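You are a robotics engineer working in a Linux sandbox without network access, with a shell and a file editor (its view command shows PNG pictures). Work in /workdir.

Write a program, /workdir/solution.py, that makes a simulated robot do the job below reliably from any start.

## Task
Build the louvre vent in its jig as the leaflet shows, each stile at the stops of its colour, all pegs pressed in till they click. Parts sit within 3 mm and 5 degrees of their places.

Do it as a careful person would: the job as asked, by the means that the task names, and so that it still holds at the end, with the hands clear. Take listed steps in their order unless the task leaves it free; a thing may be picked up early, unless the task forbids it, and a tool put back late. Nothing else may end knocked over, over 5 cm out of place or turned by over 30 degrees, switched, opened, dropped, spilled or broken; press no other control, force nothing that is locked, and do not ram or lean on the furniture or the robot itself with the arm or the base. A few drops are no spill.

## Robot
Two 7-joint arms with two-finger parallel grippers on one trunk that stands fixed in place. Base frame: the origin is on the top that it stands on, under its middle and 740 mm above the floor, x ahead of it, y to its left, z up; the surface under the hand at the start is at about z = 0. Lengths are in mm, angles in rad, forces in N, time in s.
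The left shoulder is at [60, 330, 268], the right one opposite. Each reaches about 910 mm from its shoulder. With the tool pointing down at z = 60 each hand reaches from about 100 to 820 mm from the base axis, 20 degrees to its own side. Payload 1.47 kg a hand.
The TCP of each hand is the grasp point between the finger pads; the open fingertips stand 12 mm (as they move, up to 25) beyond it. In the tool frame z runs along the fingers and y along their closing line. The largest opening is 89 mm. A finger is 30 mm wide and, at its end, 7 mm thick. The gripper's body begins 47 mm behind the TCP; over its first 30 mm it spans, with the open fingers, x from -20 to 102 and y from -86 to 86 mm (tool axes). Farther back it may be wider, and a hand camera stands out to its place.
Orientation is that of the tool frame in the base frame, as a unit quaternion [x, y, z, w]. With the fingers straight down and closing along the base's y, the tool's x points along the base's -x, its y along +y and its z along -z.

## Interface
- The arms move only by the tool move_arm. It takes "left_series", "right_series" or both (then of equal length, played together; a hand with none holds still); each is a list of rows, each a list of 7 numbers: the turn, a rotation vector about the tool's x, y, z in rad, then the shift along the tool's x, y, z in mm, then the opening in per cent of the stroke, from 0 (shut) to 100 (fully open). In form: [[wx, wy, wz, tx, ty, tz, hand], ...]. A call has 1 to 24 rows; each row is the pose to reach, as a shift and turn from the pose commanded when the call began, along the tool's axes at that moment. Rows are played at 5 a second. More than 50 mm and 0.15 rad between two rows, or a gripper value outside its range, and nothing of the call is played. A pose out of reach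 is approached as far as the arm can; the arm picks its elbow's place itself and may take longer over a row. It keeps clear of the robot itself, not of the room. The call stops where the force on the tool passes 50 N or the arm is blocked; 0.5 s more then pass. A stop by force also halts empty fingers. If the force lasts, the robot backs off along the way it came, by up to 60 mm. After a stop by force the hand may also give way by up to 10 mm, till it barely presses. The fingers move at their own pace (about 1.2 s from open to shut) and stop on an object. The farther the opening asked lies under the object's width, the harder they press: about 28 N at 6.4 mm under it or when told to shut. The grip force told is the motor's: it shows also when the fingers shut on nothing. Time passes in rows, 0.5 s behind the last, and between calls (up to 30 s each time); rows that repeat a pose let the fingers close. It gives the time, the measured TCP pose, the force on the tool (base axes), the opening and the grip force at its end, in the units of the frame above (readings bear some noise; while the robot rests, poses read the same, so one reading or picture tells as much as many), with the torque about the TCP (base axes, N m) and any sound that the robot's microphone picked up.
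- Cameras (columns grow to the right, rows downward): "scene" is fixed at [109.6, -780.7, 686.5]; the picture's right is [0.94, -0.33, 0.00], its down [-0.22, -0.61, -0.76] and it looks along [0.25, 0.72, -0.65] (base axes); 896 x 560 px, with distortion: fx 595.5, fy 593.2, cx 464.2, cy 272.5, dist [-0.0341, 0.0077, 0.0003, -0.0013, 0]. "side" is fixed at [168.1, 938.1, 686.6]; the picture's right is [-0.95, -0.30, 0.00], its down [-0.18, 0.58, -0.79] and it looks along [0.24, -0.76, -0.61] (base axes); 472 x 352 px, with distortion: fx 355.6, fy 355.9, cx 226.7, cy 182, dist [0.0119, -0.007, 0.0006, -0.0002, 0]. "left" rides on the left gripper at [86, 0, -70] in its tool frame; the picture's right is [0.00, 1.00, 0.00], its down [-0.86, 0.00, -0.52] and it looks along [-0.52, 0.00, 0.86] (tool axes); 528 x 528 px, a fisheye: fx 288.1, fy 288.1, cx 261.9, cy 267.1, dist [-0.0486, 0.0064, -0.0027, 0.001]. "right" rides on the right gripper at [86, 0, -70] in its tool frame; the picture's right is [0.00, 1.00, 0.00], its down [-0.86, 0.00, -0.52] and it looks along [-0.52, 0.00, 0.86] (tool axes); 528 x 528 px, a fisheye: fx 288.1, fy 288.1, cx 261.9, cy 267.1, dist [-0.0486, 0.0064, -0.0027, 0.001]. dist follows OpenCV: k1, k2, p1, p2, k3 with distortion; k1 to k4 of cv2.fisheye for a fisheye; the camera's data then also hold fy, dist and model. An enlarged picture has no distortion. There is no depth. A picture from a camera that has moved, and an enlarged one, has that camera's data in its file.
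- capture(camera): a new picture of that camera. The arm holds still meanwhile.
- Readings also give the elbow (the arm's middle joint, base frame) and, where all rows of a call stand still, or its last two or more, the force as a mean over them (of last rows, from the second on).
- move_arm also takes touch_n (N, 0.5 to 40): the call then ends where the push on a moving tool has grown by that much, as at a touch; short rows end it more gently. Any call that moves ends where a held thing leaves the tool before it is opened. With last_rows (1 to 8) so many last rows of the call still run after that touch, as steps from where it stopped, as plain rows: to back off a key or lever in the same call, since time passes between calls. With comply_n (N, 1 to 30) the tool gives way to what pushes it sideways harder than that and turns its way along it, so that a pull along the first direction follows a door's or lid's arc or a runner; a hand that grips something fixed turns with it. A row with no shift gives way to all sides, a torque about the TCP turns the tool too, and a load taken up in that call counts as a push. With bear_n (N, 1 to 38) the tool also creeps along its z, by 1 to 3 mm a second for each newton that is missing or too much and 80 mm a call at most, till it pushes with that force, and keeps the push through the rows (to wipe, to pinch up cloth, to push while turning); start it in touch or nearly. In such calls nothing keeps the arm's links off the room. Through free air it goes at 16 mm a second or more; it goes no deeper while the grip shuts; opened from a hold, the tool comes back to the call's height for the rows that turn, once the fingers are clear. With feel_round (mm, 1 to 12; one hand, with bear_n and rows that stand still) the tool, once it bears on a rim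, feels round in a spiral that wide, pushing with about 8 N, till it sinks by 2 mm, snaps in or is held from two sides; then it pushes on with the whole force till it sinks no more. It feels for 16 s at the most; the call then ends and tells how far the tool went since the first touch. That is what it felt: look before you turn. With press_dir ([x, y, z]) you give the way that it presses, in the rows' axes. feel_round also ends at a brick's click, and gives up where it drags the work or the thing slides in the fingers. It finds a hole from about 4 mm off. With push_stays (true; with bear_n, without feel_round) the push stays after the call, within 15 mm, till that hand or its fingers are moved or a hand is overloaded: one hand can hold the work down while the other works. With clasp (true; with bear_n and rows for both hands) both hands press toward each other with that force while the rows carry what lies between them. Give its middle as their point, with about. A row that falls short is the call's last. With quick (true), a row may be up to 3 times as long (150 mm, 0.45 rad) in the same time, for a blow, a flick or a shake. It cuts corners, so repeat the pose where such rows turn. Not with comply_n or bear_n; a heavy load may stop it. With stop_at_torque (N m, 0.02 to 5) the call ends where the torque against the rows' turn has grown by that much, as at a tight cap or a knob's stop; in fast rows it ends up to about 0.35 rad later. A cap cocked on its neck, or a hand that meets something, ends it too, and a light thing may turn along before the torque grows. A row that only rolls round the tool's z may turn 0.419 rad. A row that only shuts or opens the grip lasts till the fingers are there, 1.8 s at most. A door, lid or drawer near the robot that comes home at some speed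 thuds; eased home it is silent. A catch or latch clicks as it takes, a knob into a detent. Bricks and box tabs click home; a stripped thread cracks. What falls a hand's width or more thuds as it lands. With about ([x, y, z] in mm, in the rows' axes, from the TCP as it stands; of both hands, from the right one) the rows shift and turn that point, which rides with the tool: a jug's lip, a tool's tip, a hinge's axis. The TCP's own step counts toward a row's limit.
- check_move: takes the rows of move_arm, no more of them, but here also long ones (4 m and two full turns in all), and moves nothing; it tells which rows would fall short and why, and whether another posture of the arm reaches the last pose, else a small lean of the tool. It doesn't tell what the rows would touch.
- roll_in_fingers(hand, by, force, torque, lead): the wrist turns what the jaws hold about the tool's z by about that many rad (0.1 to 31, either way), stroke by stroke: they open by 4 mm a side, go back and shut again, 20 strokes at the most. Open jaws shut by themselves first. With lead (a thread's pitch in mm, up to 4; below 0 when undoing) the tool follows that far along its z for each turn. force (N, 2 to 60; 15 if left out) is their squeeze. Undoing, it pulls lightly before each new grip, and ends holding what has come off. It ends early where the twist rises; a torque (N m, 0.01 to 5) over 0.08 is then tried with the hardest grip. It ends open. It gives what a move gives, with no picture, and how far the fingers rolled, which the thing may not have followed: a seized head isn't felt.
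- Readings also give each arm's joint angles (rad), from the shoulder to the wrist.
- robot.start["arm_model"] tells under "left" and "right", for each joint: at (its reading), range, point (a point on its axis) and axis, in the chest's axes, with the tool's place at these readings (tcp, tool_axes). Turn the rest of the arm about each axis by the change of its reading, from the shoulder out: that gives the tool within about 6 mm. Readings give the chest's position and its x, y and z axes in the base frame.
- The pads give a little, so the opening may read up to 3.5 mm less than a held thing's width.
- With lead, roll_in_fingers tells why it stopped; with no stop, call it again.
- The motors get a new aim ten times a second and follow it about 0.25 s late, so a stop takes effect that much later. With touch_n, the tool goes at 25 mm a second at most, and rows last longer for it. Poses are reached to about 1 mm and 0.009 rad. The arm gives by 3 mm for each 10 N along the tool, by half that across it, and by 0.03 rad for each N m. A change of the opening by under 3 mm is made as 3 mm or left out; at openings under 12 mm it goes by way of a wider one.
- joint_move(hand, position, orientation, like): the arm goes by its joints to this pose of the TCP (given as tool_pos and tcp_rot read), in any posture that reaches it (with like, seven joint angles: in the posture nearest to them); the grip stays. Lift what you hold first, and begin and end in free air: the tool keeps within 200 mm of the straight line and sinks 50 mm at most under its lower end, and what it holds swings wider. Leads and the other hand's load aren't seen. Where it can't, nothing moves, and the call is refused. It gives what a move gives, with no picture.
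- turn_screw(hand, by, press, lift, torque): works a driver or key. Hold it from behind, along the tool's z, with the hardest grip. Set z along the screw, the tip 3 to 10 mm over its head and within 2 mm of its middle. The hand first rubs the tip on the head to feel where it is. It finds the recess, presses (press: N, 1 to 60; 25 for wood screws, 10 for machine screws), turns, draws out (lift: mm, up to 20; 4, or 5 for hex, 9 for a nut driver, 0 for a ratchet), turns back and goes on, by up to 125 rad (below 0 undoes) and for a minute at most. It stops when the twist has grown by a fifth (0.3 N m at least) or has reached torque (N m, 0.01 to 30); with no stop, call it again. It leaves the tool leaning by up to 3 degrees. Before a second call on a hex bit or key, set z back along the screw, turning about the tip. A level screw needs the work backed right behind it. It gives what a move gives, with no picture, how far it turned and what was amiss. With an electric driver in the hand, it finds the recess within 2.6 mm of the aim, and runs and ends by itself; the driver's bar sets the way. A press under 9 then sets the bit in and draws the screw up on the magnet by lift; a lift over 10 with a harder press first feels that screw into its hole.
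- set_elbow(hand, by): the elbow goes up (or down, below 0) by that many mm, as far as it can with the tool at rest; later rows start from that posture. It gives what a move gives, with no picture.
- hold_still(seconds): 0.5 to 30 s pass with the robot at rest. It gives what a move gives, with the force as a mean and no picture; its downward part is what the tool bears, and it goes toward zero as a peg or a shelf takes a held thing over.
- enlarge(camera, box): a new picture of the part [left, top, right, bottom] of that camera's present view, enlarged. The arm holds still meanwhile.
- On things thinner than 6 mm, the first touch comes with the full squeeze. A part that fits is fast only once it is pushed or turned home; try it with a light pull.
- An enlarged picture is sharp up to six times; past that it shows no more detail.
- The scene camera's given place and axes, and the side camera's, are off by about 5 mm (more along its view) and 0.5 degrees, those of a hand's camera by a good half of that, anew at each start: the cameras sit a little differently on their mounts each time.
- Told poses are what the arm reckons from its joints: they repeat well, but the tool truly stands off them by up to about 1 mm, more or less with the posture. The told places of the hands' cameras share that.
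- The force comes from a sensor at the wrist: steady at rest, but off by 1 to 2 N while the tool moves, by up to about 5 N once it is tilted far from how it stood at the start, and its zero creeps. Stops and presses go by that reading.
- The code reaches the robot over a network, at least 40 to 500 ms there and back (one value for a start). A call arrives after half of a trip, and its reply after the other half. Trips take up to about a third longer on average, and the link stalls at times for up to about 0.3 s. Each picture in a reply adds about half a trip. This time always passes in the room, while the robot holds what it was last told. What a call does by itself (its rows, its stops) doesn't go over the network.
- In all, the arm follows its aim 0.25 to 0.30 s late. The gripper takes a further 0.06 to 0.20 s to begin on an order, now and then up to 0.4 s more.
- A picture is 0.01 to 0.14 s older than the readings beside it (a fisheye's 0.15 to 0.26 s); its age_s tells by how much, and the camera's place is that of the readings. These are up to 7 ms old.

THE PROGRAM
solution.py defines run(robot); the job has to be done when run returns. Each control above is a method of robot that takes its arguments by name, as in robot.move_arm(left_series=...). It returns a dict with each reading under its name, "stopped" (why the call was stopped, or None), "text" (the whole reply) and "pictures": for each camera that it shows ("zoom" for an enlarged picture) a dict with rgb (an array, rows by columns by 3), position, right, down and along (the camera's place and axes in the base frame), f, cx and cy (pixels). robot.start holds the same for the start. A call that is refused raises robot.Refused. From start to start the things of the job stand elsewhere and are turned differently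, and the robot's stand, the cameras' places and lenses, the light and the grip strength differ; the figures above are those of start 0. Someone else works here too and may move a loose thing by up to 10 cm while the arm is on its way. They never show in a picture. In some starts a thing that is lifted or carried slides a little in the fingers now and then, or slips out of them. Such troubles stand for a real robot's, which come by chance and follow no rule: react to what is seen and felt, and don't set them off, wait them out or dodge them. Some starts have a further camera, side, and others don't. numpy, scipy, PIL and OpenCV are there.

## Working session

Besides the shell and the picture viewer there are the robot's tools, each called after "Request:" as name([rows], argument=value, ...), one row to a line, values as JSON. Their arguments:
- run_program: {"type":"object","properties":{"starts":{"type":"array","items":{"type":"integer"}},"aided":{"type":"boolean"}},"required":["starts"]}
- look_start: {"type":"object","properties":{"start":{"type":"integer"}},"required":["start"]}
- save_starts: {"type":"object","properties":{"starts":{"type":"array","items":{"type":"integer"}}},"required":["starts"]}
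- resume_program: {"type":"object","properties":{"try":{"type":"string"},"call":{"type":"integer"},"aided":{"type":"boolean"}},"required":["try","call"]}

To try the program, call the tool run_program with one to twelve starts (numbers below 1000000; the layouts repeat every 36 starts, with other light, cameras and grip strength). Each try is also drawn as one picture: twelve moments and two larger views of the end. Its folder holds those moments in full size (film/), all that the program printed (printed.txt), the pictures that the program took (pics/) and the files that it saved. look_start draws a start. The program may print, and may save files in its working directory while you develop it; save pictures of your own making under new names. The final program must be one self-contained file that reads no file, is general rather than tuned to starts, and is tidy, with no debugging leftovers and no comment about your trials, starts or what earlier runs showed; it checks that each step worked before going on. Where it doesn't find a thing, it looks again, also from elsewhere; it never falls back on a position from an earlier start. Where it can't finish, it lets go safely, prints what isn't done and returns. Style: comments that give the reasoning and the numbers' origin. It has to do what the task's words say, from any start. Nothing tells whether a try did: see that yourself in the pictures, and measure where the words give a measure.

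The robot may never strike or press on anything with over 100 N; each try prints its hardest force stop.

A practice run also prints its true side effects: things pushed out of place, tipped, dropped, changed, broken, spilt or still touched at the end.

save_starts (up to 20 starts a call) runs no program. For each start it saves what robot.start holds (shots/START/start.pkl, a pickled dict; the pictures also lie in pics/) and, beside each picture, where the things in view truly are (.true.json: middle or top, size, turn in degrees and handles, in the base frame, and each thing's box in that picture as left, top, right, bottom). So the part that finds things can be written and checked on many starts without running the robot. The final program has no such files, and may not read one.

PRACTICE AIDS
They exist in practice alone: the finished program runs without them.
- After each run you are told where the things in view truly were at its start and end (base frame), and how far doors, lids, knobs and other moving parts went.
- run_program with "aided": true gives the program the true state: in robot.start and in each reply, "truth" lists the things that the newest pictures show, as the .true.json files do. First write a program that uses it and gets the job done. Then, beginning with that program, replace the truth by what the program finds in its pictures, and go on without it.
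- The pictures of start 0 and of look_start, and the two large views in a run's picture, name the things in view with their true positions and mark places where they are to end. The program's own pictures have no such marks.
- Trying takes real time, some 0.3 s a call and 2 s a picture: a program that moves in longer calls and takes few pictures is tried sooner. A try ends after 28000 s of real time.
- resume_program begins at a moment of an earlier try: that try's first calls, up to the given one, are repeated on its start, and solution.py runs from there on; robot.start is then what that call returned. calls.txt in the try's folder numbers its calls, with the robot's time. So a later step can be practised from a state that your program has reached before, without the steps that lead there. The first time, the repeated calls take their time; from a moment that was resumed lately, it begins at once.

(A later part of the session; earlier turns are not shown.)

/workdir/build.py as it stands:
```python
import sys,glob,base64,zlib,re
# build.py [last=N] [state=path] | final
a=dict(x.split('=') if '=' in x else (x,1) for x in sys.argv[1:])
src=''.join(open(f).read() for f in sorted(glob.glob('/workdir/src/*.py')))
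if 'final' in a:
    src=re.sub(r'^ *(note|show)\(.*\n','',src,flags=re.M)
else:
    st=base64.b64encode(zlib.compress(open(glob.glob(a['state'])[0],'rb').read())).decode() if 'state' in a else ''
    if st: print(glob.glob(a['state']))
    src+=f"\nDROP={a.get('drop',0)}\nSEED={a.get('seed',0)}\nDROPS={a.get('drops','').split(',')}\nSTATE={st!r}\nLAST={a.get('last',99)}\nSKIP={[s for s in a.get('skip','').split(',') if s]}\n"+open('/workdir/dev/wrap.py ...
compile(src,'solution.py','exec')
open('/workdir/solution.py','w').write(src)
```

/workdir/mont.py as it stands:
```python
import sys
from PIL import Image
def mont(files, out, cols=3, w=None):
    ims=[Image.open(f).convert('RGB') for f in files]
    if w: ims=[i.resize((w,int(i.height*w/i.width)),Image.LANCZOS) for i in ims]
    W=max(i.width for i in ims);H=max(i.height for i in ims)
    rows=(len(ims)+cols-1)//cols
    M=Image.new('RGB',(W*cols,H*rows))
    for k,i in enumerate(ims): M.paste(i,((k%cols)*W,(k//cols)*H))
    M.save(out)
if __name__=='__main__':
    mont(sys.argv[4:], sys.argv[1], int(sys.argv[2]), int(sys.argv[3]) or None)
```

Request:
run_program(starts=[20,21,22,23,24,25,26,27,28,29,30,31])

```text
start 20: the program ran to its end; ended at 1185 s after 735 calls; force stops 0; side effects: none; picture: runs/045_start20/film.png
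truly, at the start (base frame, mm): red-marked stile middle [392.0, -592.0, 20.0], turned -1.0 degrees; lapped rail middle [339.0, -723.0, 20.0], turned -89.0 degrees; cover bead middle [319.0, 32.0, 6.0], turned -18.0 degrees; blue-marked stile middle [281.0, -663.0, 20.0], turned 3.0 degrees; lapped rail middle [196.0, -814.0, 20.0], turned 77.0 degrees; cover bead middle [390.0, 123.0, 6.0], turned 178.0 degrees; louvre slat middle [201.0, -77.0, 30.0], turned 102.0 degrees; louvre slat middle [214.0, -104.0, 30.0], turned 102.0 degrees; louvre slat middle [227.0, -131.0, 30.0], turned 102.0 degrees; louvre slat middle [240.0, -158.0, 30.0], turned 102.0 degrees; louvre slat middle [253.0, -185.0, 30.0], turned 102.0 degrees; corner peg middle [413.0, -59.0, 35.0], turned -80.0 degrees; button peg middle [634.0, 17.0, 6.0], turned 117.0 degrees; corner peg middle [419.0, -93.0, 35.0], turned -80.0 degrees; button peg middle [464.0, 21.0, 6.0], turned 82.0 degrees; corner peg middle [424.0, -126.0, 35.0], turned -80.0 degrees
truly, at the end (base frame, mm): red-marked stile middle [274.0, -385.0, 32.0], turned -90.0 degrees; lapped rail middle [365.0, -502.0, 32.0], turned -90.0 degrees; cover bead middle [274.0, -385.0, 58.0], turned -90.0 degrees; blue-marked stile middle [456.0, -384.0, 32.0], turned -90.0 degrees; lapped rail middle [365.0, -268.0, 32.0], turned 90.0 degrees; cover bead middle [456.0, -385.0, 58.0], turned 90.0 degrees; louvre slat middle [365.0, -457.0, 33.0], turned 90.0 degrees; louvre slat middle [365.0, -421.0, 33.0], turned 90.0 degrees; louvre slat middle [365.0, -385.0, 33.0], turned 90.0 degrees; louvre slat middle [365.0, -349.0, 33.0], turned 90.0 degrees; louvre slat middle [365.0, -313.0, 33.0], turned 90.0 degrees; corner peg middle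 [456.0, -267.0, 43.0], turned -169.0 degrees; button peg middle [456.0, -438.0, 57.0], turned -71.0 degrees; corner peg middle [274.0, -268.0, 43.0], turned -63.0 degrees; button peg middle [456.0, -330.0, 57.0], turned -56.0 degrees; corner peg middle [456.0, -501.0, 43.0], turned -118.0 degrees
blue stile: the blue stile slipped out of the fingers
The vent is built.

start 21: the program ran to its end; ended at 1359 s after 897 calls; force stops 0; side effects: none; picture: runs/045_start21/film.png
truly, at the start (base frame, mm): red-marked stile middle [355.0, -149.0, 20.0], turned -2.0 degrees; lapped rail middle [420.0, -289.0, 20.0], turned 100.0 degrees; cover bead middle [294.0, 465.0, 6.0], turned 0.0 degrees; blue-marked stile middle [325.0, -206.0, 20.0], turned 0.0 degrees; lapped rail middle [446.0, -379.0, 20.0], turned 79.0 degrees; cover bead middle [189.0, 564.0, 6.0], turned 2.0 degrees; louvre slat middle [262.0, 388.0, 30.0], turned 67.0 degrees; louvre slat middle [258.0, 359.0, 30.0], turned 67.0 degrees; louvre slat middle [253.0, 329.0, 30.0], turned 67.0 degrees; louvre slat middle [248.0, 300.0, 30.0], turned 67.0 degrees; louvre slat middle [244.0, 270.0, 30.0], turned 67.0 degrees; corner peg middle [399.0, 386.0, 35.0], turned -94.0 degrees; button peg middle [452.0, 408.0, 6.0], turned 127.0 degrees; corner peg middle [397.0, 352.0, 35.0], turned -94.0 degrees; button peg middle [603.0, 318.0, 6.0], turned -53.0 degrees; corner peg middle [394.0, 318.0, 35.0], turned -94.0 degrees
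truly, at the end (base frame, mm): red-marked stile middle [224.0, 66.0, 32.0], turned -90.0 degrees; lapped rail middle [329.0, -156.0, 15.0], turned -107.0 degrees; cover bead middle [224.0, 65.0, 58.0], turned -90.0 degrees; blue-marked stile middle [406.0, 66.0, 32.0], turned -90.0 degrees; lapped rail middle [314.0, 183.0, 32.0], turned 90.0 degrees; cover bead middle [406.0, 65.0, 58.0], turned -90.0 degrees; louvre slat middle [316.0, -7.0, 33.0], turned 90.0 degrees; louvre slat middle [316.0, 29.0, 33.0], turned 90.0 degrees; louvre slat middle [316.0, 65.0, 33.0], turned 90.0 degrees; louvre slat middle [316.0, 101.0, 33.0], turned 90.0 degrees; louvre slat middle [315.0, 137.0, 33.0], turned 90.0 degrees; corner peg middle [223.0, 183.0, 43.0], turned -119.0 degrees; button peg middle [406.0, 12.0, 57.0], turned -133.0 degrees; corner peg middle [406.0, -51.0, 43.0], turned -179.0 degrees; button peg middle [406.0, 119.0, 57.0], turned -110.0 degrees; corner peg middle [406.0, 183.0, 43.0], turned 32.0 degrees
corner peg: the rail is not where it was seen
corner peg: the corner peg is not where it was seen
corner peg: the rail is not where it was seen
The vent is built.

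start 22: the program ran to its end; ended at 1160 s after 881 calls; force stops 0; side effects: none; picture: runs/045_start22/film.png
truly, at the start (base frame, mm): red-marked stile middle [347.0, -194.0, 20.0], turned 1.0 degrees; lapped rail middle [374.0, -320.0, 20.0], turned -90.0 degrees; cover bead middle [353.0, 403.0, 6.0], turned -1.0 degrees; blue-marked stile middle [371.0, -262.0, 20.0], turned -4.0 degrees; lapped rail middle [383.0, -372.0, 20.0], turned -87.0 degrees; cover bead middle [242.0, 522.0, 6.0], turned -19.0 degrees; louvre slat middle [294.0, 335.0, 30.0], turned 92.0 degrees; louvre slat middle [303.0, 307.0, 30.0], turned 92.0 degrees; louvre slat middle [311.0, 278.0, 30.0], turned 92.0 degrees; louvre slat middle [320.0, 249.0, 30.0], turned 92.0 degrees; louvre slat middle [328.0, 220.0, 30.0], turned 92.0 degrees; corner peg middle [470.0, 340.0, 35.0], turned -95.0 degrees; button peg middle [531.0, 382.0, 6.0], turned 108.0 degrees; corner peg middle [466.0, 306.0, 35.0], turned -95.0 degrees; button peg middle [644.0, 300.0, 6.0], turned -138.0 degrees; corner peg middle [463.0, 272.0, 35.0], turned -95.0 degrees
truly, at the end (base frame, mm): red-marked stile middle [274.0, 15.0, 32.0], turned -90.0 degrees; lapped rail middle [364.0, -102.0, 32.0], turned -90.0 degrees; cover bead middle [274.0, 15.0, 58.0], turned -90.0 degrees; blue-marked stile middle [456.0, 15.0, 32.0], turned -90.0 degrees; lapped rail middle [365.0, 132.0, 32.0], turned -90.0 degrees; cover bead middle [456.0, 15.0, 58.0], turned -90.0 degrees; louvre slat middle [365.0, -57.0, 33.0], turned 90.0 degrees; louvre slat middle [365.0, -21.0, 33.0], turned 90.0 degrees; louvre slat middle [364.0, 15.0, 33.0], turned 90.0 degrees; louvre slat middle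 [365.0, 51.0, 33.0], turned 90.0 degrees; louvre slat middle [365.0, 87.0, 33.0], turned 90.0 degrees; corner peg middle [456.0, 132.0, 43.0], turned -121.0 degrees; button peg middle [456.0, -39.0, 57.0], turned 50.0 degrees; corner peg middle [274.0, 132.0, 43.0], turned -148.0 degrees; button peg middle [456.0, 69.0, 57.0], turned -108.0 degrees; corner peg middle [456.0, -102.0, 43.0], turned -143.0 degrees
corner peg: the corner peg slipped out of the fingers
The vent is built.

start 23: the program ran to its end; ended at 1422 s after 807 calls; force stops 0; side effects: none; picture: runs/045_start23/film.png
truly, at the start (base frame, mm): red-marked stile middle [378.0, -152.0, 20.0], turned 179.0 degrees; lapped rail middle [484.0, -287.0, 20.0], turned -93.0 degrees; cover bead middle [396.0, 449.0, 6.0], turned -178.0 degrees; blue-marked stile middle [424.0, -217.0, 20.0], turned -2.0 degrees; lapped rail middle [347.0, -379.0, 20.0], turned 91.0 degrees; cover bead middle [351.0, 601.0, 6.0], turned -174.0 degrees; louvre slat middle [319.0, 379.0, 30.0], turned 73.0 degrees; louvre slat middle [318.0, 349.0, 30.0], turned 73.0 degrees; louvre slat middle [316.0, 319.0, 30.0], turned 73.0 degrees; louvre slat middle [315.0, 289.0, 30.0], turned 73.0 degrees; louvre slat middle [313.0, 259.0, 30.0], turned 73.0 degrees; corner peg middle [463.0, 391.0, 35.0], turned -89.0 degrees; button peg middle [559.0, 447.0, 6.0], turned -34.0 degrees; corner peg middle [464.0, 357.0, 35.0], turned -89.0 degrees; button peg middle [609.0, 411.0, 6.0], turned 150.0 degrees; corner peg middle [464.0, 323.0, 35.0], turned -89.0 degrees
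truly, at the end (base frame, mm): red-marked stile middle [274.0, 66.0, 32.0], turned -90.0 degrees; lapped rail middle [365.0, -52.0, 32.0], turned -90.0 degrees; cover bead middle [274.0, 65.0, 58.0], turned 90.0 degrees; blue-marked stile middle [456.0, 66.0, 32.0], turned -90.0 degrees; lapped rail middle [365.0, 183.0, 32.0], turned 90.0 degrees; cover bead middle [456.0, 66.0, 58.0], turned 90.0 degrees; louvre slat middle [364.0, -7.0, 33.0], turned 90.0 degrees; louvre slat middle [364.0, 29.0, 33.0], turned 90.0 degrees; louvre slat middle [364.0, 65.0, 33.0], turned 90.0 degrees; louvre slat middle [365.0, 101.0, 33.0], turned 90.0 degrees; louvre slat middle [364.0, 137.0, 33.0], turned 90.0 degrees; corner peg middle [456.0, 183.0, 43.0], turned -120.0 degrees; button peg middle [456.0, 12.0, 57.0], turned 71.0 degrees; corner peg middle [273.0, 183.0, 43.0], turned -118.0 degrees; button peg middle [456.0, 120.0, 57.0], turned -131.0 degrees; corner peg middle [456.0, -51.0, 43.0], turned -151.0 degrees
The vent is built.

start 24: the program ran to its end; ended at 1020 s after 792 calls; force stops 1, the hardest at 50 N; side effects: none; picture: runs/045_start24/film.png
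truly, at the start (base frame, mm): red-marked stile middle [345.0, -184.0, 20.0], turned 1.0 degrees; lapped rail middle [269.0, -320.0, 20.0], turned 92.0 degrees; cover bead middle [314.0, 411.0, 6.0], turned -3.0 degrees; blue-marked stile middle [325.0, -253.0, 20.0], turned -5.0 degrees; lapped rail middle [495.0, -422.0, 20.0], turned 59.0 degrees; cover bead middle [388.0, 515.0, 6.0], turned -13.0 degrees; louvre slat middle [305.0, 323.0, 30.0], turned 74.0 degrees; louvre slat middle [304.0, 293.0, 30.0], turned 74.0 degrees; louvre slat middle [303.0, 263.0, 30.0], turned 74.0 degrees; louvre slat middle [302.0, 233.0, 30.0], turned 74.0 degrees; louvre slat middle [301.0, 203.0, 30.0], turned 74.0 degrees; corner peg middle [472.0, 331.0, 35.0], turned -90.0 degrees; button peg middle [575.0, 354.0, 6.0], turned 77.0 degrees; corner peg middle [472.0, 297.0, 35.0], turned -90.0 degrees; button peg middle [451.0, 390.0, 6.0], turned 100.0 degrees; corner peg middle [472.0, 263.0, 35.0], turned -90.0 degrees
truly, at the end (base frame, mm): red-marked stile middle [274.0, 16.0, 32.0], turned -90.0 degrees; lapped rail middle [364.0, -102.0, 32.0], turned 90.0 degrees; cover bead middle [274.0, 15.0, 58.0], turned -90.0 degrees; blue-marked stile middle [456.0, 15.0, 32.0], turned -90.0 degrees; lapped rail middle [365.0, 132.0, 32.0], turned 90.0 degrees; cover bead middle [456.0, 15.0, 58.0], turned -90.0 degrees; louvre slat middle [365.0, -57.0, 33.0], turned 90.0 degrees; louvre slat middle [365.0, -21.0, 33.0], turned 90.0 degrees; louvre slat middle [364.0, 15.0, 33.0], turned 90.0 degrees; louvre slat middle [364.0, 51.0, 33.0], turned 90.0 degrees; louvre slat middle [364.0, 87.0, 33.0], turned 90.0 degrees; corner peg middle [456.0, 132.0, 43.0],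 turned -120.0 degrees; button peg middle [456.0, 69.0, 57.0], turned -114.0 degrees; corner peg middle [274.0, 133.0, 43.0], turned -148.0 degrees; button peg middle [456.0, -39.0, 57.0], turned -161.0 degrees; corner peg middle [456.0, -102.0, 43.0], turned -151.0 degrees
rail: the rail did not come between the fingers
The vent is built.

start 25: the program ran to its end; ended at 1284 s after 796 calls; force stops 0; side effects: none; picture: runs/045_start25/film.png
truly, at the start (base frame, mm): red-marked stile middle [265.0, -128.0, 20.0], turned 3.0 degrees; lapped rail middle [301.0, -317.0, 20.0], turned -102.0 degrees; cover bead middle [271.0, 478.0, 6.0], turned 12.0 degrees; blue-marked stile middle [308.0, -200.0, 20.0], turned -2.0 degrees; lapped rail middle [323.0, -422.0, 20.0], turned -76.0 degrees; cover bead middle [234.0, 616.0, 6.0], turned -179.0 degrees; louvre slat middle [301.0, 393.0, 30.0], turned 59.0 degrees; louvre slat middle [292.0, 364.0, 30.0], turned 59.0 degrees; louvre slat middle [283.0, 336.0, 30.0], turned 59.0 degrees; louvre slat middle [275.0, 307.0, 30.0], turned 59.0 degrees; louvre slat middle [266.0, 278.0, 30.0], turned 59.0 degrees; corner peg middle [425.0, 390.0, 35.0], turned -91.0 degrees; button peg middle [434.0, 522.0, 6.0], turned 69.0 degrees; corner peg middle [425.0, 356.0, 35.0], turned -91.0 degrees; button peg middle [527.0, 451.0, 6.0], turned -80.0 degrees; corner peg middle [424.0, 322.0, 35.0], turned -91.0 degrees
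truly, at the end (base frame, mm): red-marked stile middle [224.0, 66.0, 32.0], turned -90.0 degrees; lapped rail middle [315.0, -51.0, 32.0], turned -90.0 degrees; cover bead middle [224.0, 66.0, 58.0], turned -90.0 degrees; blue-marked stile middle [406.0, 66.0, 32.0], turned -90.0 degrees; lapped rail middle [315.0, 183.0, 32.0], turned -90.0 degrees; cover bead middle [406.0, 66.0, 58.0], turned 90.0 degrees; louvre slat middle [314.0, -7.0, 33.0], turned 90.0 degrees; louvre slat middle [314.0, 29.0, 33.0], turned 90.0 degrees; louvre slat middle [316.0, 65.0, 33.0], turned 90.0 degrees; louvre slat middle [316.0, 101.0, 33.0], turned 90.0 degrees; louvre slat middle [316.0, 137.0, 33.0], turned 90.0 degrees; corner peg middle [406.0, 183.0, 43.0], turned -120.0 degrees; button peg middle [406.0, 12.0, 57.0], turned -131.0 degrees; corner peg middle [224.0, 183.0, 43.0], turned -121.0 degrees; button peg middle [406.0, 120.0, 57.0], turned -82.0 degrees; corner peg middle [405.0, -51.0, 43.0], turned -151.0 degrees
red stile: the red stile did not come between the fingers
The vent is built.

start 26: the program ran to its end; ended at 1120 s after 689 calls; force stops 0; side effects: none; picture: runs/045_start26/film.png
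truly, at the start (base frame, mm): red-marked stile middle [354.0, -580.0, 20.0], turned 2.0 degrees; lapped rail middle [355.0, -721.0, 20.0], turned -90.0 degrees; cover bead middle [303.0, 40.0, 6.0], turned 1.0 degrees; blue-marked stile middle [362.0, -662.0, 20.0], turned 1.0 degrees; lapped rail middle [299.0, -829.0, 20.0], turned 96.0 degrees; cover bead middle [527.0, 126.0, 6.0], turned 155.0 degrees; louvre slat middle [235.0, -47.0, 30.0], turned 67.0 degrees; louvre slat middle [231.0, -77.0, 30.0], turned 67.0 degrees; louvre slat middle [226.0, -107.0, 30.0], turned 67.0 degrees; louvre slat middle [221.0, -136.0, 30.0], turned 67.0 degrees; louvre slat middle [216.0, -166.0, 30.0], turned 67.0 degrees; corner peg middle [435.0, -66.0, 35.0], turned -109.0 degrees; button peg middle [561.0, 14.0, 6.0], turned -17.0 degrees; corner peg middle [424.0, -98.0, 35.0], turned -109.0 degrees; button peg middle [657.0, -112.0, 6.0], turned -10.0 degrees; corner peg middle [413.0, -130.0, 35.0], turned -109.0 degrees
truly, at the end (base frame, mm): red-marked stile middle [274.0, -386.0, 32.0], turned -90.0 degrees; lapped rail middle [364.0, -502.0, 32.0], turned -90.0 degrees; cover bead middle [274.0, -386.0, 58.0], turned -90.0 degrees; blue-marked stile middle [456.0, -385.0, 32.0], turned -90.0 degrees; lapped rail middle [365.0, -268.0, 32.0], turned 90.0 degrees; cover bead middle [456.0, -385.0, 58.0], turned 90.0 degrees; louvre slat middle [365.0, -458.0, 33.0], turned 90.0 degrees; louvre slat middle [365.0, -422.0, 33.0], turned 90.0 degrees; louvre slat middle [365.0, -386.0, 33.0], turned 90.0 degrees; louvre slat middle [365.0, -350.0, 33.0], turned 90.0 degrees; louvre slat middle [365.0, -314.0, 33.0], turned 90.0 degrees; corner peg middle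 [456.0, -268.0, 43.0], turned -149.0 degrees; button peg middle [455.0, -439.0, 57.0], turned -49.0 degrees; corner peg middle [274.0, -269.0, 43.0], turned -149.0 degrees; button peg middle [456.0, -331.0, 57.0], turned -49.0 degrees; corner peg middle [455.0, -502.0, 43.0], turned 179.0 degrees
The vent is built.

start 27: the program ran to its end; ended at 1003 s after 743 calls; force stops 0; side effects: none; picture: runs/045_start27/film.png
truly, at the start (base frame, mm): red-marked stile middle [260.0, -551.0, 20.0], turned 3.0 degrees; lapped rail middle [396.0, -666.0, 20.0], turned -96.0 degrees; cover bead middle [319.0, 49.0, 6.0], turned 0.0 degrees; blue-marked stile middle [325.0, -606.0, 20.0], turned 0.0 degrees; lapped rail middle [222.0, -759.0, 20.0], turned 83.0 degrees; cover bead middle [392.0, 166.0, 6.0], turned 21.0 degrees; louvre slat middle [180.0, -28.0, 30.0], turned 92.0 degrees; louvre slat middle [188.0, -57.0, 30.0], turned 92.0 degrees; louvre slat middle [196.0, -86.0, 30.0], turned 92.0 degrees; louvre slat middle [204.0, -115.0, 30.0], turned 92.0 degrees; louvre slat middle [212.0, -144.0, 30.0], turned 92.0 degrees; corner peg middle [385.0, -42.0, 35.0], turned -87.0 degrees; button peg middle [577.0, 1.0, 6.0], turned 62.0 degrees; corner peg middle [387.0, -76.0, 35.0], turned -87.0 degrees; button peg middle [502.0, 43.0, 6.0], turned 98.0 degrees; corner peg middle [388.0, -110.0, 35.0], turned -87.0 degrees
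truly, at the end (base frame, mm): red-marked stile middle [224.0, -336.0, 32.0], turned -90.0 degrees; lapped rail middle [315.0, -452.0, 32.0], turned -90.0 degrees; cover bead middle [223.0, -336.0, 58.0], turned -90.0 degrees; blue-marked stile middle [406.0, -335.0, 32.0], turned -90.0 degrees; lapped rail middle [314.0, -218.0, 32.0], turned 90.0 degrees; cover bead middle [406.0, -335.0, 58.0], turned -90.0 degrees; louvre slat middle [314.0, -408.0, 33.0], turned 90.0 degrees; louvre slat middle [314.0, -372.0, 33.0], turned 90.0 degrees; louvre slat middle [315.0, -336.0, 33.0], turned 90.0 degrees; louvre slat middle [314.0, -300.0, 33.0], turned 90.0 degrees; louvre slat middle [315.0, -264.0, 33.0], turned 90.0 degrees; corner peg middle [405.0, -218.0, 43.0], turned -79.0 degrees; button peg middle [405.0, -389.0, 57.0], turned -94.0 degrees; corner peg middle [224.0, -219.0, 43.0], turned -122.0 degrees; button peg middle [406.0, -281.0, 57.0], turned -9.0 degrees; corner peg middle [406.0, -452.0, 43.0], turned -179.0 degrees
The vent is built.

start 28: the program ran to its end; ended at 1250 s after 825 calls; force stops 0; side effects: none; picture: runs/045_start28/film.png
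truly, at the start (base frame, mm): red-marked stile middle [239.0, -190.0, 20.0], turned 5.0 degrees; lapped rail middle [328.0, -328.0, 20.0], turned -88.0 degrees; cover bead middle [274.0, 396.0, 6.0], turned 1.0 degrees; blue-marked stile middle [288.0, -261.0, 20.0], turned 1.0 degrees; lapped rail middle [239.0, -423.0, 20.0], turned 116.0 degrees; cover bead middle [168.0, 529.0, 6.0], turned -165.0 degrees; louvre slat middle [247.0, 329.0, 30.0], turned 70.0 degrees; louvre slat middle [244.0, 299.0, 30.0], turned 70.0 degrees; louvre slat middle [241.0, 269.0, 30.0], turned 70.0 degrees; louvre slat middle [238.0, 239.0, 30.0], turned 70.0 degrees; louvre slat middle [235.0, 209.0, 30.0], turned 70.0 degrees; corner peg middle [428.0, 330.0, 35.0], turned -88.0 degrees; button peg middle [543.0, 369.0, 6.0], turned -76.0 degrees; corner peg middle [429.0, 296.0, 35.0], turned -88.0 degrees; button peg middle [365.0, 315.0, 6.0], turned 38.0 degrees; corner peg middle [430.0, 262.0, 35.0], turned -88.0 degrees
truly, at the end (base frame, mm): red-marked stile middle [224.0, 15.0, 32.0], turned -90.0 degrees; lapped rail middle [315.0, -102.0, 32.0], turned -90.0 degrees; cover bead middle [224.0, 15.0, 58.0], turned -90.0 degrees; blue-marked stile middle [406.0, 15.0, 32.0], turned -90.0 degrees; lapped rail middle [315.0, 132.0, 32.0], turned 90.0 degrees; cover bead middle [406.0, 15.0, 58.0], turned 90.0 degrees; louvre slat middle [315.0, -57.0, 33.0], turned 90.0 degrees; louvre slat middle [316.0, -21.0, 33.0], turned 90.0 degrees; louvre slat middle [314.0, 15.0, 33.0], turned 90.0 degrees; louvre slat middle [316.0, 51.0, 33.0], turned 90.0 degrees; louvre slat middle [315.0, 87.0, 33.0], turned 90.0 degrees; corner peg middle [406.0, 132.0, 43.0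], turned -121.0 degrees; button peg middle [406.0, -39.0, 57.0], turned -139.0 degrees; corner peg middle [224.0, 132.0, 43.0], turned -151.0 degrees; button peg middle [223.0, 69.0, 57.0], turned -72.0 degrees; corner peg middle [406.0, -102.0, 43.0], turned -150.0 degrees
slat 2: the slat slipped out of the fingers
The vent is built.

start 29: the program ran to its end; ended at 1366 s after 830 calls; force stops 1, the hardest at 50 N; side effects: none; picture: runs/045_start29/film.png
truly, at the start (base frame, mm): red-marked stile middle [345.0, -199.0, 20.0], turned -1.0 degrees; lapped rail middle [294.0, -326.0, 20.0], turned -85.0 degrees; cover bead middle [270.0, 407.0, 6.0], turned 176.0 degrees; blue-marked stile middle [329.0, -258.0, 20.0], turned -2.0 degrees; lapped rail middle [272.0, -431.0, 20.0], turned -63.0 degrees; cover bead middle [171.0, 522.0, 6.0], turned 42.0 degrees; louvre slat middle [273.0, 349.0, 30.0], turned 77.0 degrees; louvre slat middle [274.0, 319.0, 30.0], turned 77.0 degrees; louvre slat middle [274.0, 289.0, 30.0], turned 77.0 degrees; louvre slat middle [275.0, 259.0, 30.0], turned 77.0 degrees; louvre slat middle [276.0, 229.0, 30.0], turned 77.0 degrees; corner peg middle [422.0, 331.0, 35.0], turned -90.0 degrees; button peg middle [440.0, 376.0, 6.0], turned -124.0 degrees; corner peg middle [422.0, 297.0, 35.0], turned -90.0 degrees; button peg middle [384.0, 302.0, 6.0], turned 90.0 degrees; corner peg middle [422.0, 263.0, 35.0], turned -90.0 degrees
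truly, at the end (base frame, mm): red-marked stile middle [224.0, 16.0, 32.0], turned -90.0 degrees; lapped rail middle [315.0, -102.0, 32.0], turned -90.0 degrees; cover bead middle [224.0, 16.0, 58.0], turned 90.0 degrees; blue-marked stile middle [406.0, 15.0, 32.0], turned -90.0 degrees; lapped rail middle [315.0, 132.0, 32.0], turned -90.0 degrees; cover bead middle [406.0, 15.0, 58.0], turned -90.0 degrees; louvre slat middle [315.0, -57.0, 33.0], turned 90.0 degrees; louvre slat middle [315.0, -21.0, 33.0], turned 90.0 degrees; louvre slat middle [316.0, 15.0, 33.0], turned 90.0 degrees; louvre slat middle [315.0, 51.0, 33.0], turned 90.0 degrees; louvre slat middle [315.0, 87.0, 33.0], turned 90.0 degrees; corner peg middle [406.0, 132.0, 43.0], turned -120.0 degrees; button peg middle [406.0, -39.0, 57.0], turned 130.0 degrees; corner peg middle [223.0, 133.0, 43.0], turned -146.0 degrees; button peg middle [223.0, -38.0, 57.0], turned 47.0 degrees; corner peg middle [406.0, -102.0, 43.0], turned -150.0 degrees
button peg: the button peg is not in its hole
The vent is built.

start 30: the program ran to its end; ended at 1228 s after 837 calls; force stops 0; side effects: none; picture: runs/045_start30/film.png
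truly, at the start (base frame, mm): red-marked stile middle [403.0, -178.0, 20.0], turned 6.0 degrees; lapped rail middle [493.0, -333.0, 20.0], turned 93.0 degrees; cover bead middle [332.0, 408.0, 6.0], turned 5.0 degrees; blue-marked stile middle [278.0, -265.0, 20.0], turned -5.0 degrees; lapped rail middle [216.0, -409.0, 20.0], turned -161.0 degrees; cover bead middle [417.0, 551.0, 6.0], turned -19.0 degrees; louvre slat middle [279.0, 338.0, 30.0], turned 82.0 degrees; louvre slat middle [282.0, 308.0, 30.0], turned 82.0 degrees; louvre slat middle [285.0, 278.0, 30.0], turned 82.0 degrees; louvre slat middle [288.0, 248.0, 30.0], turned 82.0 degrees; louvre slat middle [292.0, 218.0, 30.0], turned 82.0 degrees; corner peg middle [472.0, 331.0, 35.0], turned -90.0 degrees; button peg middle [604.0, 314.0, 6.0], turned 157.0 degrees; corner peg middle [472.0, 297.0, 35.0], turned -90.0 degrees; button peg middle [578.0, 375.0, 6.0], turned 35.0 degrees; corner peg middle [472.0, 263.0, 35.0], turned -90.0 degrees
truly, at the end (base frame, mm): red-marked stile middle [274.0, 16.0, 32.0], turned -90.0 degrees; lapped rail middle [365.0, -102.0, 32.0], turned 90.0 degrees; cover bead middle [274.0, 16.0, 58.0], turned -90.0 degrees; blue-marked stile middle [456.0, 16.0, 32.0], turned -90.0 degrees; lapped rail middle [364.0, 132.0, 32.0], turned 90.0 degrees; cover bead middle [456.0, 15.0, 58.0], turned -90.0 degrees; louvre slat middle [366.0, -57.0, 33.0], turned 90.0 degrees; louvre slat middle [365.0, -21.0, 33.0], turned 90.0 degrees; louvre slat middle [364.0, 15.0, 33.0], turned 90.0 degrees; louvre slat middle [365.0, 51.0, 33.0], turned 90.0 degrees; louvre slat middle [364.0, 87.0, 33.0], turned 90.0 degrees; corner peg middle [456.0, 133.0, 43.0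], turned -118.0 degrees; button peg middle [456.0, 70.0, 57.0], turned -135.0 degrees; corner peg middle [274.0, 133.0, 43.0], turned -150.0 degrees; button peg middle [456.0, -38.0, 57.0], turned -162.0 degrees; corner peg middle [456.0, -101.0, 43.0], turned -151.0 degrees
The vent is built.

start 31: the program ran to its end; ended at 1183 s after 847 calls; force stops 0; side effects: none; picture: runs/045_start31/film.png
truly, at the start (base frame, mm): red-marked stile middle [303.0, -190.0, 20.0], turned -173.0 degrees; lapped rail middle [355.0, -321.0, 20.0], turned -90.0 degrees; cover bead middle [507.0, 425.0, 6.0], turned -174.0 degrees; blue-marked stile middle [366.0, -267.0, 20.0], turned 0.0 degrees; lapped rail middle [382.0, -441.0, 20.0], turned 136.0 degrees; cover bead middle [289.0, 486.0, 6.0], turned -172.0 degrees; louvre slat middle [300.0, 351.0, 30.0], turned 79.0 degrees; louvre slat middle [301.0, 321.0, 30.0], turned 79.0 degrees; louvre slat middle [303.0, 291.0, 30.0], turned 79.0 degrees; louvre slat middle [304.0, 261.0, 30.0], turned 79.0 degrees; louvre slat middle [306.0, 231.0, 30.0], turned 79.0 degrees; corner peg middle [468.0, 348.0, 35.0], turned -91.0 degrees; button peg middle [633.0, 359.0, 6.0], turned 117.0 degrees; corner peg middle [467.0, 314.0, 35.0], turned -91.0 degrees; button peg middle [593.0, 259.0, 6.0], turned -177.0 degrees; corner peg middle [467.0, 280.0, 35.0], turned -91.0 degrees
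truly, at the end (base frame, mm): red-marked stile middle [274.0, 15.0, 32.0], turned -90.0 degrees; lapped rail middle [365.0, -102.0, 32.0], turned -90.0 degrees; cover bead middle [456.0, 14.0, 58.0], turned 90.0 degrees; blue-marked stile middle [456.0, 14.0, 32.0], turned -90.0 degrees; lapped rail middle [365.0, 132.0, 32.0], turned 90.0 degrees; cover bead middle [274.0, 14.0, 58.0], turned 90.0 degrees; louvre slat middle [365.0, -58.0, 33.0], turned 90.0 degrees; louvre slat middle [366.0, -22.0, 33.0], turned 90.0 degrees; louvre slat middle [364.0, 14.0, 33.0], turned 90.0 degrees; louvre slat middle [365.0, 50.0, 33.0], turned 90.0 degrees; louvre slat middle [364.0, 86.0, 33.0], turned 90.0 degrees; corner peg middle [456.0, 131.0, 43.0], turned -120.0 degrees; button peg middle [455.0, -40.0, 57.0], turned -162.0 degrees; corner peg middle [274.0, 132.0, 43.0], turned -148.0 degrees; button peg middle [273.0, -39.0, 57.0], turned 10.0 degrees; corner peg middle [455.0, -103.0, 43.0], turned -150.0 degrees
The vent is built.
```

```bash
cd /workdir && ls runs/045_start21 runs/045_start21/film | tr '\n' ' '; ls runs/045_start21/pics/*.png | xargs -n1 basename | tr '\n' ' '; echo; grep -n "capture\|enlarge" runs/045_start21/calls.txt | awk '{print $1,$2,substr($4,1,1)}' | sed 's/^[0-9]*://' | cat -n | awk '{printf "%s:%s@%d%s ", $1,$2,$3,$4}'
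```

```text
runs/045_start21: calls.txt film film.png pics printed.txt solution.py  runs/045_start21/film: 00_0s.png 01_51s.png 02_87s.png 03_142s.png 04_228s.png 05_316s.png 06_486s.png 07_638s.png 08_789s.png 09_972s.png 10_1137s.png 11_1359s.png 000_left.png 000_right.png 000_scene.png 000_side.png 015_left.png 021_left.png 027_left.png 032_left.png 038_left.png 044_left.png 064_right.png 070_right.png 076_right.png 080_right.png 087_right.png 093_right.png 098_right.png 104_right.png 109_right.png 123_left.png 129_zoom.png 133_left.png 134_zoom.png 136_zoom.png 137_zoom.png 138_zoom.png 147_left.png 150_left.png 156_left.png 164_left.png 171_left.png 173_left.png 180_left.png 188_left.png 193_zoom.png 199_zoom.png 205_left.png 208_left.png 221_left.png 237_left.png 246_left.png 248_left.png 261_left.png 277_left.png 285_left.png 287_left.png 300_left.png 316_left.png 325_left.png 327_left.png 340_left.png 356_left.png 366_left.png 368_left.png 382_left.png 398_left.png 413_right.png 415_right.png 421_right.png 428_right.png 436_right.png 438_right.png 446_right.png 454_right.png 458_zoom.png 473_zoom.png 475_zoom.png 483_zoom.png 495_zoom.png 497_zoom.png 505_zoom.png 545_zoom.png 557_zoom.png 561_left.png 565_zoom.png 569_left.png 570_zoom.png 571_zoom.png 572_zoom.png 577_zoom.png 580_zoom.png 594_zoom.png 596_zoom.png 605_zoom.png 625_zoom.png 627_zoom.png 635_zoom.png 645_zoom.png 651_zoom.png 654_zoom.png 662_zoom.png 676_zoom.png 678_zoom.png 687_zoom.png 732_left.png 734_left.png 742_left.png 749_left.png 758_left.png 761_left.png 770_left.png 777_left.png 781_zoom.png 788_zoom.png 790_zoom.png 798_zoom.png 815_zoom.png 821_zoom.png 823_zoom.png 838_zoom.png 840_zoom.png 847_zoom.png 865_zoom.png 873_zoom.png 875_zoom.png 882_zoom.png 901_zoom.png 908_zoom.png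 910_zoom.png 926_zoom.png 928_zoom.png 941_zoom.png 
1:12@25c 2:17@30c 3:22@36c 4:26@39c 5:31@46c 6:36@51c 7:52@76c 8:57@81c 9:62@87c 10:66@90c 11:72@98c 12:77@103c 13:81@107c 14:86@113c 15:90@121c 16:102@137c 17:107@145e 18:111@148c 19:112@150e 20:113@152e 21:114@154e 22:115@157e 23:123@168c 24:125@172c 25:131@181c 26:138@190c 27:144@196c 28:146@200c 29:152@210c 30:159@219c 31:164@224e 32:169@229e 33:175@236c 34:177@241c 35:189@259c 36:204@280c 37:212@287c 38:214@292c 39:226@309c 40:241@330c 41:248@340c 42:250@345c 43:262@367c 44:277@388c 45:285@395c 46:287@400c 47:299@419c 48:314@440c 49:324@451c 50:326@456c 51:339@476c 52:354@497c 53:368@515c 54:370@520c 55:376@528c 56:383@538c 57:390@545c 58:392@550c 59:400@562c 60:407@573c 61:411@577e 62:426@595e 63:428@600e 64:435@615e 65:447@631e 66:449@636e 67:456@648e 68:495@701e 69:506@720e 70:510@723c 71:514@726e 72:518@729c 73:519@729e 74:520@730e 75:521@731e 76:526@742e 77:528@747e 78:542@776e 79:544@781e 80:552@795e 81:571@832e 82:573@837e 83:581@851e 84:591@865e 85:597@870e 86:599@874e 87:607@887e 88:621@906e 89:623@911e 90:631@923e 91:675@986c 92:677@990c 93:685@1003c 94:692@1011c 95:701@1023c 96:703@1027c 97:712@1040c 98:719@1048c 99:723@1051e 100:730@1060e 101:732@1066e 102:739@1081e 103:756@1104e 104:762@1116e 105:764@1121e 106:778@1148e 107:780@1154e 108:787@1170e 109:805@1195e 110:812@1205e 111:814@1211e 112:821@1229e 113:840@1254e 114:846@1266e 115:848@1271e 116:864@1304e 117:866@1310e 118:878@1328e 
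```

View /workdir/runs/045_start21/film.png

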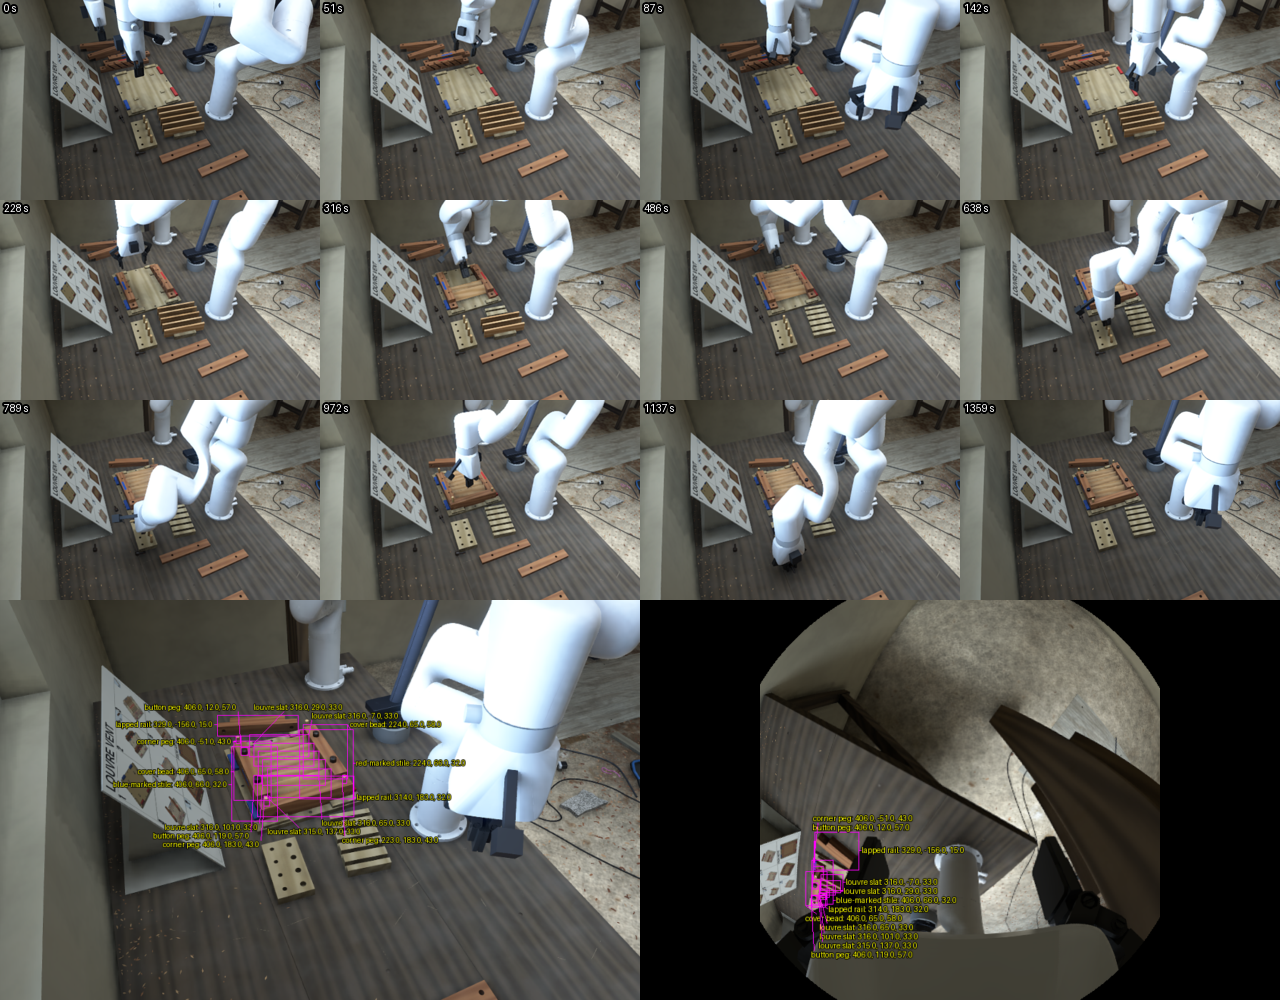

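```bash
cd /workdir/runs/045_start21/pics && python3 ../../../mont.py /tmp/m.png 4 400 428_right.png 454_right.png 458_zoom.png 483_zoom.png 505_zoom.png 545_zoom.png 557_zoom.png 561_left.png 569_left.png 605_zoom.png 635_zoom.png 645_zoom.png; sed -n 405,436p ../calls.txt | tr '\n' ';'
```

```text
405 571.3 s check_move;406 573.2 s move_arm;407 573.5 s capture;408 574.1 s check_move;409 574.5 s check_move;410 576.9 s move_arm;411 577.2 s enlarge;412 578.2 s check_move;413 580.2 s move_arm;414 581.6 s move_arm;415 583.1 s move_arm;416 584.5 s set_elbow;417 586.7 s move_arm;418 588.0 s set_elbow;419 588.9 s move_arm;420 589.2 s check_move;421 589.6 s check_move;422 590.0 s check_move;423 592.6 s move_arm;424 594.2 s move_arm;425 595.6 s move_arm;426 595.9 s enlarge;427 600.2 s move_arm;428 600.6 s enlarge;429 602.2 s move_arm;430 604.4 s move_arm;431 608.5 s check_move;432 610.5 s move_arm;433 612.9 s move_arm;434 614.7 s move_arm;435 615.0 s enlarge;436 617.1 s move_arm;
```

View /tmp/m.png

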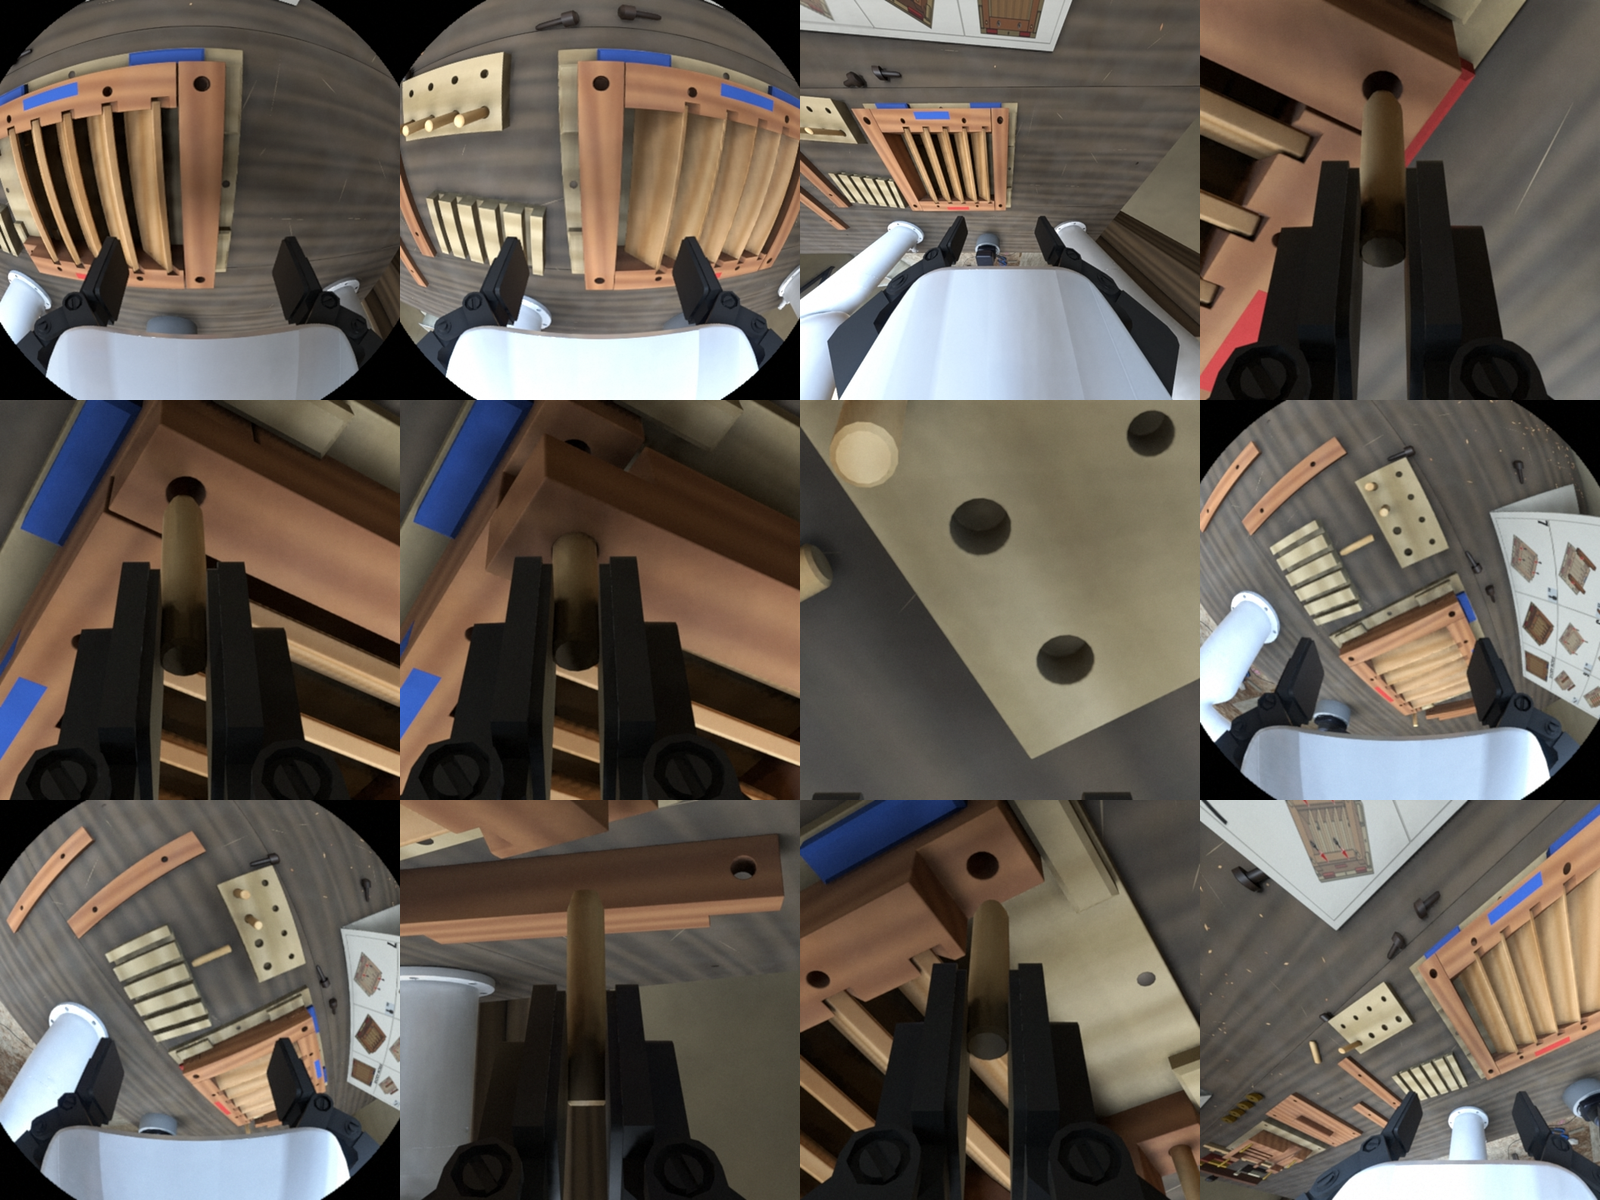

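```bash
cd /workdir && python3 build.py last=17; sed -n 456,500p runs/045_start21/calls.txt | awk '{printf "%s:%s ",$1,$2}'
```

```text
456:648.5 457:649.8 458:651.8 459:652.8 460:654.5 461:656.6 462:657.6 463:658.6 464:660.6 465:661.6 466:662.6 467:666.4 468:667.4 469:668.4 470:670.2 471:671.2 472:672.2 473:674.3 474:675.4 475:676.4 476:678.3 477:679.3 478:680.3 479:682.6 480:683.6 481:684.6 482:686.3 483:687.3 484:688.3 485:690.0 486:691.0 487:692.0 488:693.9 489:694.9 490:695.9 491:697.8 492:699.4 493:699.7 494:700.9 495:701.2 496:702.8 497:706.6 498:709.4 499:711.7 500:713.1 
```

Request:
run_program(starts=[21], aided=true)

```text
start 21: the program ran to its end; ended at 733 s after 514 calls; force stops 0; side effects: none; picture: runs/046_start21/film.png
truly, at the start (base frame, mm): red-marked stile middle [355.0, -149.0, 20.0], turned -2.0 degrees; lapped rail middle [420.0, -289.0, 20.0], turned 100.0 degrees; cover bead middle [294.0, 465.0, 6.0], turned 0.0 degrees; blue-marked stile middle [325.0, -206.0, 20.0], turned 0.0 degrees; lapped rail middle [446.0, -379.0, 20.0], turned 79.0 degrees; cover bead middle [189.0, 564.0, 6.0], turned 2.0 degrees; louvre slat middle [262.0, 388.0, 30.0], turned 67.0 degrees; louvre slat middle [258.0, 359.0, 30.0], turned 67.0 degrees; louvre slat middle [253.0, 329.0, 30.0], turned 67.0 degrees; louvre slat middle [248.0, 300.0, 30.0], turned 67.0 degrees; louvre slat middle [244.0, 270.0, 30.0], turned 67.0 degrees; corner peg middle [399.0, 386.0, 35.0], turned -94.0 degrees; button peg middle [452.0, 408.0, 6.0], turned 127.0 degrees; corner peg middle [397.0, 352.0, 35.0], turned -94.0 degrees; button peg middle [603.0, 318.0, 6.0], turned -53.0 degrees; corner peg middle [394.0, 318.0, 35.0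], turned -94.0 degrees
truly, at the end (base frame, mm): red-marked stile middle [224.0, 65.0, 32.0], turned -90.0 degrees; lapped rail middle [316.0, -52.0, 32.0], turned 90.0 degrees; cover bead middle [294.0, 465.0, 6.0], turned 0.0 degrees; blue-marked stile middle [406.0, 66.0, 32.0], turned -90.0 degrees; lapped rail middle [315.0, 182.0, 32.0], turned 90.0 degrees; cover bead middle [189.0, 564.0, 6.0], turned 2.0 degrees; louvre slat middle [314.0, -7.0, 33.0], turned 90.0 degrees; louvre slat middle [314.0, 29.0, 33.0], turned 90.0 degrees; louvre slat middle [316.0, 65.0, 33.0], turned 90.0 degrees; louvre slat middle [315.0, 101.0, 33.0], turned 90.0 degrees; louvre slat middle [314.0, 137.0, 33.0], turned 90.0 degrees; corner peg middle [405.0, 183.0, 52.0], turned -119.0 degrees; button peg middle [452.0, 408.0, 6.0], turned 127.0 degrees; corner peg middle [224.0, 182.0, 51.0], turned -121.0 degrees; button peg middle [603.0, 318.0, 6.0], turned -53.0 degrees; corner peg middle [407.0, -52.0, 53.0], turned -150.0 degrees
[514] end 17 corner peg 715s cpu 63s
```

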